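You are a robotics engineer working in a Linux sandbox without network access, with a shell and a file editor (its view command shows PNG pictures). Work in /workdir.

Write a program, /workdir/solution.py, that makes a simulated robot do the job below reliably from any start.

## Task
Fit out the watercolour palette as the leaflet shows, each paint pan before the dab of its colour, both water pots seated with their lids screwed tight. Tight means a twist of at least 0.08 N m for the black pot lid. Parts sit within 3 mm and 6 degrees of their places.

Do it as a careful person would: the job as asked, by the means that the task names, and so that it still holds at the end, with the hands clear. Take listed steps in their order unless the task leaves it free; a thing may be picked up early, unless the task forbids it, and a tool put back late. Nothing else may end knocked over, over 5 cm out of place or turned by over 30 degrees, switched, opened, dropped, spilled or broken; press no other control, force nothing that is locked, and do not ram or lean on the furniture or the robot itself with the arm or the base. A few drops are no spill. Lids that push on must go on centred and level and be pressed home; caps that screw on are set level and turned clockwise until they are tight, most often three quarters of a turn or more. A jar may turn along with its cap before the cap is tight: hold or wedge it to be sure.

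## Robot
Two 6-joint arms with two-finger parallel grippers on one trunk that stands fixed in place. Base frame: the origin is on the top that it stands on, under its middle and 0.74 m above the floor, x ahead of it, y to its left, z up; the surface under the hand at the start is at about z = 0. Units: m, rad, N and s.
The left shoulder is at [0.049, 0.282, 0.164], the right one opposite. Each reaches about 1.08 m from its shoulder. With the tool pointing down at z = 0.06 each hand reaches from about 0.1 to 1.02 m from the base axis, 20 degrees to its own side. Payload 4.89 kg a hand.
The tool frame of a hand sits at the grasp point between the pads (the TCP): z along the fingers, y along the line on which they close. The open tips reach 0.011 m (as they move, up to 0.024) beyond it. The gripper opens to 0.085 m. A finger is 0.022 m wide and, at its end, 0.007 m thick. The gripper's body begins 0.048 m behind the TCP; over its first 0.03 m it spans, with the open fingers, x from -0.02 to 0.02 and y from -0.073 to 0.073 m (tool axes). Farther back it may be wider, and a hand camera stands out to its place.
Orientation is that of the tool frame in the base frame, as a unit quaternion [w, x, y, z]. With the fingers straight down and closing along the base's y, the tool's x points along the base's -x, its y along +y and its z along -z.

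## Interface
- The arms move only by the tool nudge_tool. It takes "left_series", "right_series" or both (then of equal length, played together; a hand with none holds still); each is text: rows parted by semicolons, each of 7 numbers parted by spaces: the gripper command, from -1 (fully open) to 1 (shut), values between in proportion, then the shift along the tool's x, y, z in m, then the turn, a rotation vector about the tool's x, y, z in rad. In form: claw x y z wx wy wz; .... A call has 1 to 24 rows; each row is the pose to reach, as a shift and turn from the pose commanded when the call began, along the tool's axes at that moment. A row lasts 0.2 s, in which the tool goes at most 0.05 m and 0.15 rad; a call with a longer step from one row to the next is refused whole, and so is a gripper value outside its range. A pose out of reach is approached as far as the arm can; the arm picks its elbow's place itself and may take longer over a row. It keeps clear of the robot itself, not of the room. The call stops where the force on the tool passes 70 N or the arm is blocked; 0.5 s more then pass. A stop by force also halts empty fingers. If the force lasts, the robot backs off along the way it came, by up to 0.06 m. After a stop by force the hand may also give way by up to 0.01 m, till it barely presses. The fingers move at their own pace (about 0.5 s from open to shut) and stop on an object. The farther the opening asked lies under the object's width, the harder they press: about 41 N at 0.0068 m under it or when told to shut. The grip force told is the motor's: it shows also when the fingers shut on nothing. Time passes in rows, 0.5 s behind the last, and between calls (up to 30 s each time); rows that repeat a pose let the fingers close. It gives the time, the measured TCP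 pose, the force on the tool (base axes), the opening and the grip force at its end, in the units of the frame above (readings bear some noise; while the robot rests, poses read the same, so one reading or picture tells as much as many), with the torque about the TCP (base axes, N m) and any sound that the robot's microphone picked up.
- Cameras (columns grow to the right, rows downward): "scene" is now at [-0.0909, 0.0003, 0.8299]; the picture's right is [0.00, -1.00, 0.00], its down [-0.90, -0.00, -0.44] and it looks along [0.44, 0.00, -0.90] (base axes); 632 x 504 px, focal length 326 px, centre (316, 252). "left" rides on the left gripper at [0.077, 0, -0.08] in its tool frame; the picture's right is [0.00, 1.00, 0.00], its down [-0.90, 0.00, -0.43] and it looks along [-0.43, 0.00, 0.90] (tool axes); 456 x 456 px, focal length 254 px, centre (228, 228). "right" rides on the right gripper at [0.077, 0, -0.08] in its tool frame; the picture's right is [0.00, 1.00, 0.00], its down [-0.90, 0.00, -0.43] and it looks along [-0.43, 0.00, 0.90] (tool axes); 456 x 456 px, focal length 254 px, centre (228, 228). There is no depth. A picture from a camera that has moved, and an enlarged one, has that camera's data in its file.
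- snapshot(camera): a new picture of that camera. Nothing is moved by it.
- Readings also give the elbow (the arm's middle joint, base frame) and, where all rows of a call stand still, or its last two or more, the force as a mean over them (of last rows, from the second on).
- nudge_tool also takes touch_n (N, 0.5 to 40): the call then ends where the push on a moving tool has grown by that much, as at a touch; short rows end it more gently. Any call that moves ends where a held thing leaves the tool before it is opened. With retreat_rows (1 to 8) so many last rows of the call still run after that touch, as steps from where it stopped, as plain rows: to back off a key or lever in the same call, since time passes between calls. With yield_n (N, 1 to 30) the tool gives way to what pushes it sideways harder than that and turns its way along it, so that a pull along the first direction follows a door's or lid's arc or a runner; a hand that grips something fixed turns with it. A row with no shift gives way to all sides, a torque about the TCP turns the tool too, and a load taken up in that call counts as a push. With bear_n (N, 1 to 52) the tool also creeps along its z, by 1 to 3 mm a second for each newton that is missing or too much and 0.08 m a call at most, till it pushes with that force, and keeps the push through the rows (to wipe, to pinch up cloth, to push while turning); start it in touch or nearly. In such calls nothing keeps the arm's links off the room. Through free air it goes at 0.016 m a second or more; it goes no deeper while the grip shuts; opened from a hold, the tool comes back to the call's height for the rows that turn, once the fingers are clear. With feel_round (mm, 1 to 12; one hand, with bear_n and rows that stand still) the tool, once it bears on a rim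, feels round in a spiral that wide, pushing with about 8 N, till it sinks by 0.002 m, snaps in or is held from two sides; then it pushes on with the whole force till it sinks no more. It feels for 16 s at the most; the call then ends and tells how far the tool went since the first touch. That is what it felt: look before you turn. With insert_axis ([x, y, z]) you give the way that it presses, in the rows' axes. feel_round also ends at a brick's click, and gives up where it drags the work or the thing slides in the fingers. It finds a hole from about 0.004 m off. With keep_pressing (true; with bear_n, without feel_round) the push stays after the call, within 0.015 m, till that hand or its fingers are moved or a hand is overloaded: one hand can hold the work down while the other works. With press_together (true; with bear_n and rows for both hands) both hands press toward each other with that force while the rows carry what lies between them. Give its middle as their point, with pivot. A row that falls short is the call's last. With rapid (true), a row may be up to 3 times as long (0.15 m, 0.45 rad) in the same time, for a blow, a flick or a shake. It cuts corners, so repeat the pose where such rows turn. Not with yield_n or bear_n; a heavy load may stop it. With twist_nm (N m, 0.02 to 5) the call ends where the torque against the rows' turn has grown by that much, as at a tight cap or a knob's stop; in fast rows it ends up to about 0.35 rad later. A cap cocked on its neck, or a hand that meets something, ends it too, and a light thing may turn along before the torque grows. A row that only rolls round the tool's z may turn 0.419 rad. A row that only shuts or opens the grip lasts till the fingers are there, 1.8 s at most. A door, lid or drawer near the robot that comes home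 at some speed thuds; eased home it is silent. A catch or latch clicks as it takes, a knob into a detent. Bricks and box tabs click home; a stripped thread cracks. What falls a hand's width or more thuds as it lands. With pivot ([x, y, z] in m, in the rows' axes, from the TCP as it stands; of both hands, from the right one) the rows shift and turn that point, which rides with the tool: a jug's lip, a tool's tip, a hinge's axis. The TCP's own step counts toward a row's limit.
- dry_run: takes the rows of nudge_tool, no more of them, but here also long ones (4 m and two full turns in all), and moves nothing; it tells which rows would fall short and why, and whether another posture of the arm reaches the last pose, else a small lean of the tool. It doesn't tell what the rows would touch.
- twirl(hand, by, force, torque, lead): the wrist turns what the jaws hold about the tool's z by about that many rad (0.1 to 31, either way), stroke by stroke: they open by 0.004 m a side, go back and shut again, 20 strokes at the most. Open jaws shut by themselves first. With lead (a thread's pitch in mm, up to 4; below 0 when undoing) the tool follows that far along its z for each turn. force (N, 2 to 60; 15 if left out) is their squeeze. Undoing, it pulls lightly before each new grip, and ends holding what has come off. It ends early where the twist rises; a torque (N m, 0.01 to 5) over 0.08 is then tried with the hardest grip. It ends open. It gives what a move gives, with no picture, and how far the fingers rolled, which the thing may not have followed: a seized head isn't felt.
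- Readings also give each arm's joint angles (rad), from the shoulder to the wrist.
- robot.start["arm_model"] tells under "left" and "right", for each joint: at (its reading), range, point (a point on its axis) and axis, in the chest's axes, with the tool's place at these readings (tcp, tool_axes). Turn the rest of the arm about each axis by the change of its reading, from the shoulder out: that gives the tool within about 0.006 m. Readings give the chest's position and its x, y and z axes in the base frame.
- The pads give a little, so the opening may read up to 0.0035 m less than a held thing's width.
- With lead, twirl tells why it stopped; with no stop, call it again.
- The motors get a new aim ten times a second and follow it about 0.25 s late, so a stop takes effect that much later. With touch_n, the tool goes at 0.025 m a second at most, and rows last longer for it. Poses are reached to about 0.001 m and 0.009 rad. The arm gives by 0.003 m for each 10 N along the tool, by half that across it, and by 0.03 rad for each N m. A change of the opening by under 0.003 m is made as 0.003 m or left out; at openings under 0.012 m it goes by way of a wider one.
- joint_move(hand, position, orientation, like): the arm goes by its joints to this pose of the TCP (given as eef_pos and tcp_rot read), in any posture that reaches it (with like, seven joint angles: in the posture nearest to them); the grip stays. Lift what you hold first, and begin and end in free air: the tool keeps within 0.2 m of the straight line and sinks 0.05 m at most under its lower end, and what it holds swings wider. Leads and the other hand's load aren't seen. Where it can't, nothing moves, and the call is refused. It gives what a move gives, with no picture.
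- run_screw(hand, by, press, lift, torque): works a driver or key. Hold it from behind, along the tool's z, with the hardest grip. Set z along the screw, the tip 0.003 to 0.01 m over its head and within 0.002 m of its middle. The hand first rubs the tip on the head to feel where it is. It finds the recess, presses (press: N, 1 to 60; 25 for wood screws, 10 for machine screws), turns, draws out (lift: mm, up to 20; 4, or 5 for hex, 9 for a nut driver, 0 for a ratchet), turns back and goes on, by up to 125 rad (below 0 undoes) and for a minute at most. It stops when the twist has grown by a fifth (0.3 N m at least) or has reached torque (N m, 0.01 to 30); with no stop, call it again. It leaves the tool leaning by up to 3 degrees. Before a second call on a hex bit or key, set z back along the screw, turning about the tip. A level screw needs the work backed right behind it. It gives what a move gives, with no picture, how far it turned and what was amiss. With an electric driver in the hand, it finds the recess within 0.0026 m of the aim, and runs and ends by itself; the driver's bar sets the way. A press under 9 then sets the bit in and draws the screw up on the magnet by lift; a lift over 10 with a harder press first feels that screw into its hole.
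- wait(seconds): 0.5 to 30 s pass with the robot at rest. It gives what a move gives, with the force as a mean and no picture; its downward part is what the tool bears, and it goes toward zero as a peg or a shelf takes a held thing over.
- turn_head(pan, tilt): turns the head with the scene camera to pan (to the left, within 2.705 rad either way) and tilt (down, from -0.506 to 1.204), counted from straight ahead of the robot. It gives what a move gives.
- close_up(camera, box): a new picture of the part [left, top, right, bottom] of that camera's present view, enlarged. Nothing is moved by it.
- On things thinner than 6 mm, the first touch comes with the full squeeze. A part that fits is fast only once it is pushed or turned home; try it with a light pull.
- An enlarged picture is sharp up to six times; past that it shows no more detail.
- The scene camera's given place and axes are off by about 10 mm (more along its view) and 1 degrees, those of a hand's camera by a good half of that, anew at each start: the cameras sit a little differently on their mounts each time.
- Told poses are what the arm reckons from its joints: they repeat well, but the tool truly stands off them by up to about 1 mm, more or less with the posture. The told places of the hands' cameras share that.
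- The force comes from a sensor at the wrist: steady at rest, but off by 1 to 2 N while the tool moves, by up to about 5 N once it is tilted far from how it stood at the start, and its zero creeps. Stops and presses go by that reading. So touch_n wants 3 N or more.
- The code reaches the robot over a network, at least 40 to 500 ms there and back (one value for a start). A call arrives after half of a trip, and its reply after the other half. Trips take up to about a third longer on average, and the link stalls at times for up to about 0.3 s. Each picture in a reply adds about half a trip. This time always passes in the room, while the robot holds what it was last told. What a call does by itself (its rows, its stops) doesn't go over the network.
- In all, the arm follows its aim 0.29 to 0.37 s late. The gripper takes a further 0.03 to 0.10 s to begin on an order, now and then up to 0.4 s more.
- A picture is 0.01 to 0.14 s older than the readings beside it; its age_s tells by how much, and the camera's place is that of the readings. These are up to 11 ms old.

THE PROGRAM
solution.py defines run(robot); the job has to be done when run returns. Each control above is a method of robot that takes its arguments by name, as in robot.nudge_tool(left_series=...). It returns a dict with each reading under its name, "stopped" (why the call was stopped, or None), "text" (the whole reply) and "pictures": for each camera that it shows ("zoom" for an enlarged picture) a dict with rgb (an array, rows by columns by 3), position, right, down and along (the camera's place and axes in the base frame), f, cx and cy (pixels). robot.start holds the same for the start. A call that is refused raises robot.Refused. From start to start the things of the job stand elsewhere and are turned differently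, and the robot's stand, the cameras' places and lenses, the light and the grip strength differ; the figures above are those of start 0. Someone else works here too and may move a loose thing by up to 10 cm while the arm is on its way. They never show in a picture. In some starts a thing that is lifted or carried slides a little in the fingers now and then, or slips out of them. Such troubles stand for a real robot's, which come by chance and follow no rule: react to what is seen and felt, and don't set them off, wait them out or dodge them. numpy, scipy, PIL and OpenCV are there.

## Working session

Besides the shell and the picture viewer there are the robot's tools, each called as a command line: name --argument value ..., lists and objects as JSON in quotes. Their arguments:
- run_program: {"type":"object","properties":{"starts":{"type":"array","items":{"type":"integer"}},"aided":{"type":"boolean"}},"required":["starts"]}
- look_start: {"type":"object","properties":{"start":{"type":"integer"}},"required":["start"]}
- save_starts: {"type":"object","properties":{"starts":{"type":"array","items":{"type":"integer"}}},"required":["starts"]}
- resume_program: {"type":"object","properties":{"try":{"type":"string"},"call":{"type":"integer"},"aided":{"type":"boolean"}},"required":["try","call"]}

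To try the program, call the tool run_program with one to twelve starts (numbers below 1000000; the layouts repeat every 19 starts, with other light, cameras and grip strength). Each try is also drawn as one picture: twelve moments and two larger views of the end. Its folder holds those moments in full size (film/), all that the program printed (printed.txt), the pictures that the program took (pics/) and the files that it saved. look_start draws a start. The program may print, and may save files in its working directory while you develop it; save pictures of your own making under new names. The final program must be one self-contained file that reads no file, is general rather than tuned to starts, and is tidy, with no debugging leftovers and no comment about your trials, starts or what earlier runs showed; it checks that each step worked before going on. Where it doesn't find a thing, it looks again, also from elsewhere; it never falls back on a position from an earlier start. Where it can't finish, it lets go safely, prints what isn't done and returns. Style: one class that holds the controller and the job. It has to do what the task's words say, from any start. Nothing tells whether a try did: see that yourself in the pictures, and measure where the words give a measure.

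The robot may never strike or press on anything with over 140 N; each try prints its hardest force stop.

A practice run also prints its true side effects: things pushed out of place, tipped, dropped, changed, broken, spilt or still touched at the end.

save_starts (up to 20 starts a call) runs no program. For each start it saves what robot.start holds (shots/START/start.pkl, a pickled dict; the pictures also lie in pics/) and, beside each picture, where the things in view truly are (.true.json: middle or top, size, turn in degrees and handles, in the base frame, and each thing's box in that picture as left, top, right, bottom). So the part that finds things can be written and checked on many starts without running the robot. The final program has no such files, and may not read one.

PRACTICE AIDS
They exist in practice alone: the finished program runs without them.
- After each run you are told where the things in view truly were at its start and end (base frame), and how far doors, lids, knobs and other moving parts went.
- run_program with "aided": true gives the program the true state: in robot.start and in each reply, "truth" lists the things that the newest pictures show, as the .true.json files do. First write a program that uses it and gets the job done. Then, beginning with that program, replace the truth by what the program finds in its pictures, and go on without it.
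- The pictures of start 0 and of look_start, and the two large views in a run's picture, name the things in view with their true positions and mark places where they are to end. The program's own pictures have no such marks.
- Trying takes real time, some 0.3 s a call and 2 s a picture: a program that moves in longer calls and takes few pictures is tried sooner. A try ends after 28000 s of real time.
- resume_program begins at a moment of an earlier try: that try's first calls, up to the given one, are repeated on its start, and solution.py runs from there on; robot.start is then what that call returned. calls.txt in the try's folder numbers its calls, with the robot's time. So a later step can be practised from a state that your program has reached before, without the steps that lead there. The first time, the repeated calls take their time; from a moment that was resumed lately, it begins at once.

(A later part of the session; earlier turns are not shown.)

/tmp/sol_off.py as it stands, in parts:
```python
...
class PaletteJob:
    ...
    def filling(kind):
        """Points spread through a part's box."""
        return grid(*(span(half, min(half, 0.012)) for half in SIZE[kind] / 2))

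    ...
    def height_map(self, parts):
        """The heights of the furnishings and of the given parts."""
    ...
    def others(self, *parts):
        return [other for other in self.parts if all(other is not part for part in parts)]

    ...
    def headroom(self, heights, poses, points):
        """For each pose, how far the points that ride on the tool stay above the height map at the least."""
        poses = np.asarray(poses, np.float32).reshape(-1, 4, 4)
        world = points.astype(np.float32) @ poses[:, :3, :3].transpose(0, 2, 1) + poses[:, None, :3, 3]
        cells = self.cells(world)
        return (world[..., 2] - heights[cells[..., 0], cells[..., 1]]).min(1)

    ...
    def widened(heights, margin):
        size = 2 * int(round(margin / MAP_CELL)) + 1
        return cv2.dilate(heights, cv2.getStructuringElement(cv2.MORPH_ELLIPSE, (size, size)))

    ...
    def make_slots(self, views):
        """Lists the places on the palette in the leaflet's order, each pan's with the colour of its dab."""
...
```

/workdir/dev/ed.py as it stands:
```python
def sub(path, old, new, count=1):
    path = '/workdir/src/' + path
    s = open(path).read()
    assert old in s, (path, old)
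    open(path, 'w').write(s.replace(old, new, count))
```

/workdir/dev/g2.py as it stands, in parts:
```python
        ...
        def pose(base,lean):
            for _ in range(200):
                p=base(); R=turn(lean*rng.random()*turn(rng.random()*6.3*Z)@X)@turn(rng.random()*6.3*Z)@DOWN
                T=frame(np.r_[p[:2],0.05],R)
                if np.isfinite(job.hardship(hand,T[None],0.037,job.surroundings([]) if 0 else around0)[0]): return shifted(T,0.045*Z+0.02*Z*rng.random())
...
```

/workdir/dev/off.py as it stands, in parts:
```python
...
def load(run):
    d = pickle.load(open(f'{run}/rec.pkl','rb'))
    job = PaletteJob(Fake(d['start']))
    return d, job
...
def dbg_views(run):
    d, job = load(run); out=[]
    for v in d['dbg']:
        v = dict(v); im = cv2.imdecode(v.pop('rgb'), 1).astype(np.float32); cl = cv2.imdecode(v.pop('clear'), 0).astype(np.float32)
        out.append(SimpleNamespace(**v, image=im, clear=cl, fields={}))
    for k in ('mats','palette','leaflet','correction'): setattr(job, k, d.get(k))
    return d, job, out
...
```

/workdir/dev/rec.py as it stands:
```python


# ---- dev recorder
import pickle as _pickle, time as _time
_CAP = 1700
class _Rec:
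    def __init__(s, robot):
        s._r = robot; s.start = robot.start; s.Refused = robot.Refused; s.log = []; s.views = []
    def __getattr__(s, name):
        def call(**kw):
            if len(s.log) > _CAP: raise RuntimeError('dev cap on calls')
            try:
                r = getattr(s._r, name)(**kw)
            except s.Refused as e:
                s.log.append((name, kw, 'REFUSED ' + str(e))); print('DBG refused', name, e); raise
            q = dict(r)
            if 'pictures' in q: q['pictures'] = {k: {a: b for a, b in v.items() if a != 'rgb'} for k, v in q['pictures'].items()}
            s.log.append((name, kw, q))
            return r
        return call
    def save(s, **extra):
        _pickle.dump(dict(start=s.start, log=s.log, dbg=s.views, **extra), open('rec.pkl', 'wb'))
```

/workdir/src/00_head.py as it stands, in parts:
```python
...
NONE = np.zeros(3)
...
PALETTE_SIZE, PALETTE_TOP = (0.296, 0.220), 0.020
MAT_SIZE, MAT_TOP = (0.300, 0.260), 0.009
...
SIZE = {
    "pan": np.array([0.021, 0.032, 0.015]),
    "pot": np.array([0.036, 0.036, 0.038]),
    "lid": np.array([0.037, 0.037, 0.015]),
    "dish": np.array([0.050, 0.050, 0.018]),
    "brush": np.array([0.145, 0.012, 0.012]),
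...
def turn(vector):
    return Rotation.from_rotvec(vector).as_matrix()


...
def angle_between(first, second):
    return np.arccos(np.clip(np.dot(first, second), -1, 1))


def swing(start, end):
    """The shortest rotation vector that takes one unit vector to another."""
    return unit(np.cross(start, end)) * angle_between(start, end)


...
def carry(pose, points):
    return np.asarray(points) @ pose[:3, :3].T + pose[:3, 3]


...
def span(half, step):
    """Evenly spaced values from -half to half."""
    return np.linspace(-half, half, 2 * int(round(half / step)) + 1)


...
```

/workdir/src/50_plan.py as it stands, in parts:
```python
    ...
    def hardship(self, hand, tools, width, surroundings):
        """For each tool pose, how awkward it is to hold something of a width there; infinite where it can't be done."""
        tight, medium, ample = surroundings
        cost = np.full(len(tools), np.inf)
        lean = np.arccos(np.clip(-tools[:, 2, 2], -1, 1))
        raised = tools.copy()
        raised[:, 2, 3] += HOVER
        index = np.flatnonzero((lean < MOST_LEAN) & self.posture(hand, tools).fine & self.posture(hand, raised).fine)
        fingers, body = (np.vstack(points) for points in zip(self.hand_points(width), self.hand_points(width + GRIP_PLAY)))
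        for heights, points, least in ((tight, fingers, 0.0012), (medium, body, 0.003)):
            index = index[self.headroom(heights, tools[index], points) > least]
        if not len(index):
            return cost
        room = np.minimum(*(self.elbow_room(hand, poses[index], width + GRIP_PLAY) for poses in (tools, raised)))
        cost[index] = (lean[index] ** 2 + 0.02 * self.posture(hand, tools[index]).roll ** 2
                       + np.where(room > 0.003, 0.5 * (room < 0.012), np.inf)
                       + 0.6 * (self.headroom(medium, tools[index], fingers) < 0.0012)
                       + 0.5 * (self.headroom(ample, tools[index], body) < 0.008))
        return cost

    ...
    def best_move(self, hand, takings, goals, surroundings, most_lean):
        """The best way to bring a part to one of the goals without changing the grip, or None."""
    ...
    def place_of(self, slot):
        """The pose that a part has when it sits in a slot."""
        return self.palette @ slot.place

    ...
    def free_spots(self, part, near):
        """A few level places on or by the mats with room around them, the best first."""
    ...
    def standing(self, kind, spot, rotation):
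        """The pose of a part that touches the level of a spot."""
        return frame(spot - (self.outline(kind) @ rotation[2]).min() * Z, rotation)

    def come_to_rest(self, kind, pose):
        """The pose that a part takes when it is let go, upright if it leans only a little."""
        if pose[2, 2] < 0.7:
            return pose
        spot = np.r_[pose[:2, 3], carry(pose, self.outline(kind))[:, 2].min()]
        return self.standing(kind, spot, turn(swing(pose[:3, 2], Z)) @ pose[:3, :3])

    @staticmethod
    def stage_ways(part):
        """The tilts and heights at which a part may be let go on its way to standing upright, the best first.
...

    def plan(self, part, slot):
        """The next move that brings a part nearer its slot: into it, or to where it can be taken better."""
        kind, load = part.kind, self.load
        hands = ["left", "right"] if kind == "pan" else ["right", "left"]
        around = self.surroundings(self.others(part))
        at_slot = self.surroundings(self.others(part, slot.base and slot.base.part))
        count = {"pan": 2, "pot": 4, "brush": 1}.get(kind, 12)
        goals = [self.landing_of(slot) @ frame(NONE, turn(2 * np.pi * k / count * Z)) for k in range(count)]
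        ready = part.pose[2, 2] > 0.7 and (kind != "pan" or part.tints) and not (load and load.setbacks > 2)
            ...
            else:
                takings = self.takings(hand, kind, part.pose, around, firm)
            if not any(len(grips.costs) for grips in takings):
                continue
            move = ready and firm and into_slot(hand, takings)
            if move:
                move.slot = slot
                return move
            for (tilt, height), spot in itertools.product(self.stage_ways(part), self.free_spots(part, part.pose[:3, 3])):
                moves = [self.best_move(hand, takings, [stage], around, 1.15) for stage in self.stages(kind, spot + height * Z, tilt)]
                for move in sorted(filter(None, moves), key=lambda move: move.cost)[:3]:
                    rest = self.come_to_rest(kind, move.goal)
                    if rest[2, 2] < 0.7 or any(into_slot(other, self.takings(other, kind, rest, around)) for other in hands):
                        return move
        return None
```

resume_program --try "019_start108" --call 568 --aided true

```text
start 108: the program ran to its end; ended at 991 s after 235 calls; force stops 0; side effects: none; picture: runs/022_start108/film.png
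truly, at the start (base frame, m): studio palette middle [0.379, -0.02, 0.018], turned 88.0 degrees; yellow paint pan middle [0.369, 0.262, 0.017], turned 168.0 degrees; orange paint pan middle [0.487, 0.178, 0.017], turned 121.0 degrees; red paint pan middle [0.398, 0.435, 0.008], turned -97.0 degrees; pink paint pan middle [0.502, 0.291, 0.017], turned -43.0 degrees; purple paint pan middle [0.373, 0.348, 0.017], turned 134.0 degrees; blue paint pan middle [0.318, 0.212, 0.017], turned 123.0 degrees; teal paint pan middle [0.209, 0.434, 0.008], turned -83.0 degrees; green paint pan middle [0.224, 0.384, 0.017], turned -84.0 degrees; beige paint pan middle [0.454, 0.244, 0.017], turned 109.0 degrees; brown paint pan middle [0.499, 0.401, 0.017], turned 139.0 degrees; grey paint pan middle [0.447, 0.305, 0.017], turned 131.0 degrees; black paint pan middle [0.379, 0.205, 0.017], turned 74.0 degrees; square water pot middle [0.465, -0.265, 0.028], turned 61.0 degrees; white mixing dish middle [0.441, -0.461, 0.018], turned -77.0 degrees; square water pot middle [0.312, -0.4, 0.028], turned -179.0 degrees
truly, at the end (base frame, m): studio palette middle [0.379, -0.021, 0.018], turned 88.0 degrees; yellow paint pan middle [0.302, -0.146, 0.023], turned 88.0 degrees; orange paint pan middle [0.303, -0.113, 0.023], turned 88.0 degrees; red paint pan middle [0.304, -0.08, 0.023], turned 88.0 degrees; pink paint pan middle [0.306, -0.047, 0.023], turned -92.0 degrees; purple paint pan middle [0.307, -0.014, 0.023], turned 87.0 degrees; blue paint pan middle [0.309, 0.019, 0.023], turned 88.0 degrees; teal paint pan middle [0.362, -0.148, 0.023], turned -92.0 degrees; green paint pan middle [0.363, -0.115, 0.023], turned 88.0 degrees; beige paint pan middle [0.365, -0.082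, 0.023], turned 88.0 degrees; brown paint pan middle [0.366, -0.05, 0.023], turned 88.0 degrees; grey paint pan middle [0.367, -0.016, 0.023], turned 87.0 degrees; black paint pan middle [0.369, 0.016, 0.023], turned -92.0 degrees; square water pot middle [0.309, 0.094, 0.03], turned 177.0 degrees; white mixing dish middle [0.441, -0.461, 0.018], turned -77.0 degrees; square water pot middle [0.38, 0.091, 0.03], turned -92.0 degrees
Traceback (most recent call last):
  File "solution.py", line 1844, in run
    job.work()
    ~~~~~~~~^^
  File "solution.py", line 1684, in work
    self.fill_slots()
    ~~~~~~~~~~~~~~~^^
  File "solution.py", line 1749, in <lambda>
    setattr(PaletteJob, name, lambda self, *a, **k: f(self, _ft.partial(orig, self), *a, **k))
                                                    ~^^^^^^^^^^^^^^^^^^^^^^^^^^^^^^^^^^^^^^^^
  File "solution.py", line 1780, in _
    f(); _log(job, f"ROUND tries {[s.tries for s in job.slots]}"); print('tries', [s.tries for s in job.slots])
    ~^^
  File "solution.py", line 1673, in fill_slots
    self.advance(slot)
    ~~~~~~~~~~~~^^^^^^
  File "solution.py", line 1653, in advance
    self.put(move)
    ~~~~~~~~^^^^^^
  File "solution.py", line 1530, in put
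    self.survey_about(part)
    ~~~~~~~~~~~~~~~~~^^^^^^
  File "solution.py", line 1152, in survey_about
    self.survey(part.pose[:3, 3], 0.115 + SIZE[part.kind][0] / 2)
    ~~~~~~~~~~~^^^^^^^^^^^^^^^^^^^^^^^^^^^^^^^^^^^^^^^^^^^^^^^^^^
  File "solution.py", line 1145, in survey
    views = self.look_around(hand, middle, radius)
  File "solution.py", line 1060, in look_around
    views.append(self.hide_fingers(self.photo(hand, region, 2)))
                                   ~~~~~~~~~~^^^^^^^^^^^^^^^^^
  File "solution.py", line 1749, in <lambda>
    setattr(PaletteJob, name, lambda self, *a, **k: f(self, _ft.partial(orig, self), *a, **k))
                                                    ~^^^^^^^^^^^^^^^^^^^^^^^^^^^^^^^^^^^^^^^^
  File "solution.py", line 1757, in _
    v = f(*a, **k); v.call = len(job.robot.log); _S.views.append(v); return v
  File "solution.py", line 317, in photo
    return self.make_view(camera, [[self.robot.close_up(camera=camera, box=box)["pictures"]["zoom"] for box in row] for row in boxes])
                                    ~~~~~~~~~~~~~~~~~~~^^^^^^^^^^^^^^^^^^^^^^^^
  File "solution.py", line 1720, in call
    if len(s.log) > _CAP: raise RuntimeError('dev cap on calls')
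                          ^^^^^^^^^^^^^^^^^^^^^^^^^^^^^^^^^^^^^^
RuntimeError: dev cap on calls

cpu 42
```

```bash
cd /workdir; cut -c1-200 runs/022_start108/log.txt | head -60
```

```text
  740 #5 find_palette 0.94
  761 #21 calibrate left 4
  780 #39 calibrate right 4
  795 #61 STOCK [ 0.33 -0.34  0.01] r0.22 views 3 cpu 14 gone [] new 5 ['lid@[ 326 -238   16] tilt 179 ag 0.87 ev 0.24'] missing {'lid': np.int64(1)}
  823 #84 STOCK [0.35 0.29 0.01] r0.22 views 3 cpu 1 gone [] new 1 ['lid@[309  93  45] tilt 1 ag 0.94 ev 0.15'] missing {}
  823 #84 PLAN lid of water pot 2 try 1 lid@[ 326 -238   16] tilt 179 right cost 4.56 w 0.037 lean 69/60 STAGE [ 0.35 -0.25  0.05] tilt 50
  832 #90   again ag 0.95 d[-0.02 -0.05  0.16] r[ 0.1 -0.3  0. ]
  845 #99   held ag [0.73 0.73 0.72 0.7  0.7  0.71] d[0.01 0.34 0.34] r[0.  1.8 0. ]
  849 #102   press d[-0.16  0.08 -3.25] r[ 0.2  0.  -0.2] F [-0.3 -0.2  0.1] calls 3
  853 #106   again FAILED ag 0.27 d[0. 0. 0.] r[0. 0. 0.]
  865 #127   palette ag [0.96 0.96] n 337 d[-0.55 -0.29  0.  ] r[0. 0. 0.]
  865 #127 STOCK [ 0.35 -0.25  0.01] r0.13 views 3 cpu 1 gone [] new 1 ['lid@[ 380 -269   16] tilt 177 ag 0.92 ev 0.29'] missing {}
  865 #127 PLAN lid of water pot 2 try 2 lid@[ 380 -269   16] tilt 177 right cost 0.52 w 0.037 lean 3/0 STAGE [ 0.38 -0.27  0.02] tilt 180 cpu 2.8
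  873 #131   again ag 0.89 d[-0.01  0.03  0.11] r[ 0.  -0.3  0. ]
  881 #139   held ag [0.82 0.82 0.79 0.82 0.79 0.79] d[-0.01  0.51  0.03] r[-0.2  0.9 -0. ]
  886 #142   press d[ 0.24  0.28 -0.33] r[ 0.2 -0.  -0.2] F [ 0.3 -0.6  1.5] calls 3
  890 #146   again ag 0.91 d[-0.16 -0.18  0.07] r[ 0.3 -0.6 -0. ]
  890 #146 PLAN lid of water pot 2 try 3 lid@[ 381 -271   17] tilt 179 right cost 4.01 w 0.037 lean 69/62 STAGE [ 0.38 -0.27  0.05] tilt 50
  895 #150   again ag 0.94 d[-0.68 -0.02  0.09] r[-0.3 -0.1 -0. ]
  908 #158   held ag [0.69 0.72 0.68 0.7  0.73 0.7 ] d[ 0.    0.35 -0.6 ] r[-0.  -0.5 -0. ]
  912 #161   press d[ 0.38  0.19 -2.62] r[0.1 0.2 0.2] F [ 0.2 -0.2  1. ] calls 3
  917 #166   again FAILED ag 0.51 d[0. 0. 0.] r[0. 0. 0.]
  932 #188   palette ag [0.97 0.97] n 212 d[ 0.   -0.22  0.  ] r[ 0.  0. -0.]
  932 #188 STOCK [ 0.38 -0.27  0.01] r0.13 views 3 cpu 1 gone [] new 1 ['lid@[ 353 -255   16] tilt 179 ag 0.92 ev 0.29'] missing {}
  932 #188 PLAN lid of water pot 2 try 4 lid@[ 353 -255   16] tilt 179 right cost 0.52 w 0.037 lean 1/0 STAGE [ 0.35 -0.26  0.02] tilt 180 cpu 2.8
  941 #192   again ag 0.91 d[-0.16 -0.16  0.13] r[ 0.3 -0.4 -0. ]
  950 #200   held ag [0.8  0.78 0.78 0.79 0.78 0.78] d[-0.    0.53  1.01] r[ 0.2 -0.1  0. ]
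  955 #203   press d[ 0.12 -0.12 -0.71] r[ 0.2  0.3 -0.2] F [-0.5 -0.4  1.5] calls 3
  959 #207   again ag 0.90 d[-0.92  0.05  0.1 ] r[ 0.3 -0.8 -0. ]
  959 #207 PLAN lid of water pot 2 try 5 lid@[ 350 -261   17] tilt 179 right cost 4.46 w 0.037 lean 69/62 STAGE [ 0.36 -0.33  0.05] tilt 50
  964 #211   again ag 0.93 d[0.01 0.04 0.14] r[-0.  -0.2 -0. ]
  976 #219   held ag [0.76 0.76 0.75 0.77 0.76 0.77] d[0.   0.52 0.45] r[-0.1  1.8 -0.3]
  981 #222   press d[-0.63  0.23 -2.54] r[0.1 0.1 0.1] F [-0.3  0.4 -0.3] calls 3
  985 #226   again FAILED ag 0.27 d[0. 0. 0.] r[0. 0. 0.]
```

```bash
cd /workdir; export OMP_NUM_THREADS=1 OPENBLAS_NUM_THREADS=1; sed -i 's/np.flatnonzero((lean < MOST_LEAN)/np.flatnonzero((lean < 1.2)/' src/50_plan.py; sed -i '/^MOST_LEAN = 1.25/d' src/00_head.py; python - <<'E'
exec(open('/workdir/dev/ed.py').read())
s=open('/workdir/src/50_plan.py').read()
a=s.index('    @staticmethod\n    def stage_ways'); b=s.index('    def plan(self, part, slot):')
s=s[:a]+'''    def propped(self, lid):
        """Free poses in which a lid stands on its rim with its top against a side of the palette."""
        heights, poses = self.widened(self.height_map(self.others(lid)), 0.002), []
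        for out, along in itertools.product((X, -X, Y, -Y), span(0.08, 0.04)):
            spot = carry(self.palette, out * (np.r_[PALETTE_SIZE, 0] / 2 + SIZE["lid"][2] / 2 + 0.002) + along * np.cross(Z, out))
            poses.append(self.standing("lid", spot * (1, 1, 0), self.palette[:3, :3] @ turn(swing(Z, -out))))
        return [pose for pose in poses if self.headroom(heights, pose, self.filling("lid") * (1, 1, 0.3))[0] > -0.002]

    def stages(self, part):
        """Sets of poses in which a part may be set down on its way to standing upright, the best first."""
        kind, upness = part.kind, part.pose[2, 2]
        tilts = [0, 0.3, 0.55] * int(upness > -0.7) + [np.pi / 2] * int(upness < 0.7 and kind != "lid") + [np.pi] * int(upness < -0.7)
        if kind == "lid" and upness < -0.7:
            yield self.propped(part)
        for tilt, spot in itertools.product(tilts, self.free_spots(part, part.pose[:3, 3])):
            leans = [tilt * way * axis for way in (1, -1) for axis in ((X, Y) if kind == "pan" else (Y,))] if tilt else [NONE]
            yield [self.standing(kind, spot, turn(yaw * Z) @ turn(lean)) for yaw in np.radians(range(0, 360, 30)) for lean in leans]

'''+s[b:]
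open('/workdir/src/50_plan.py','w').write(s)
sub('50_plan.py','''            for (tilt, height), spot in itertools.product(self.stage_ways(part), self.free_spots(part, part.pose[:3, 3])):
                moves = [self.best_move(hand, takings, [stage], around, 1.15) for stage in self.stages(kind, spot + height * Z, tilt)]
''','''            for stages in self.stages(part):
                moves = [self.best_move(hand, takings, [stage], around, 1.15) for stage in stages]
''')
E
cat > dev/l6.py <<'E'
exec(open('/workdir/dev/off.py').read())
d,job,vs=dbg_views('runs/019_start108'); job.make_slots([]); job.walls=pickle.load(open('/tmp/walls.pkl','rb'))[108%19]
job.cradles=d['cradles']; job.parts=[]
for slot in job.slots[:15]:
    slot.part=SimpleNamespace(kind=slot.kind,pose=job.place_of(slot)); job.parts.append(slot.part)
lean=lambda T: np.degrees(angle_between(-T[:3,2],Z))
for xy in ((0.327,-0.238),(0.25,-0.3),(0.4,-0.35),(0.42,-0.44),(0.3,0.25),(0.4,0.3)):
    part=SimpleNamespace(kind='lid',pose=job.standing('lid',np.r_[xy,MAT_TOP],turn(np.pi*Y)),tints=[],colour=None); out=[len(job.propped(part))]
    for k in range(4):
        m=job.plan(part,job.slots[15])
        if not m: out.append('NONE'); break
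        out.append(f"{m.hand} {m.cost:.1f} w{m.width} {lean(part.pose@m.grip):.0f}/{lean(m.goal@m.grip):.0f} {m.goal[:3,3]} t{np.degrees(angle_between(m.goal[:3,2],Z)):.0f}")
        part.pose=job.come_to_rest('lid',m.goal)
        if m.slot: break
    print(xy,out)
E
python dev/l6.py
```

```text
(0.327, -0.238) [20, 'right 2.2 w0.037 60/33 [ 0.4526 -0.1815  0.0181] t90', 'right 1.6 w0.037 10/48 [ 0.4407 -0.2603  0.0249] t32', 'right 0.5 w0.037 0/0 [0.3798 0.0912 0.0493] t0']
(0.25, -0.3) [20, 'right 2.6 w0.037 50/42 [ 0.2565 -0.0959  0.0181] t90', 'NONE']
(0.4, -0.35) [20, 'right 2.2 w0.037 60/30 [ 0.4526 -0.1815  0.0181] t90', 'right 1.6 w0.037 10/48 [ 0.4407 -0.2603  0.0249] t32', 'right 0.5 w0.037 0/0 [0.3798 0.0912 0.0493] t0']
(0.42, -0.44) [20, 'right 2.2 w0.037 60/30 [ 0.4526 -0.1815  0.0181] t90', 'right 1.6 w0.037 10/48 [ 0.4407 -0.2603  0.0249] t32', 'right 0.5 w0.037 0/0 [0.3798 0.0912 0.0493] t0']
(0.3, 0.25) [20, 'right 2.0 w0.037 40/50 [ 0.3727 -0.1782  0.0181] t90', 'NONE']
(0.4, 0.3) [20, 'right 2.0 w0.037 40/50 [ 0.3727 -0.1782  0.0181] t90', 'NONE']
```

```bash
cd /workdir; ls; wc -l src/*; cat dev/build.sh; cat dev/y1.py
```

```text
__pycache__
dev
mont.py
pics
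runs
shots
solution.py
src
start0
  264 src/00_head.py
  200 src/10_vision.py
  261 src/20_motion.py
  150 src/30_setup.py
  170 src/40_detect.py
  121 src/45_stock.py
  176 src/50_plan.py
  274 src/60_handle.py
   95 src/70_job.py
 1711 total
#!/bin/bash
cd /workdir
if [ "$1" = final ]; then cat src/*.py > solution.py; else cat src/*.py dev/rec.py dev/x2.py $2 > solution.py; fi
python -c "import py_compile; py_compile.compile('solution.py', doraise=True)" && wc -l solution.py

_CAP = 230
@_wrap('find_furnishings')
def _(job, f, *a):
    r = f(*a)
    for slot in job.slots[:14]:
        slot.part = SimpleNamespace(kind=slot.kind, pose=job.place_of(slot), sure=True, doubts=0, tints=[], colour=None, agreement=1, evidence=1)
        job.parts.append(slot.part)
    job.slots[14].loose = False
    return r
```

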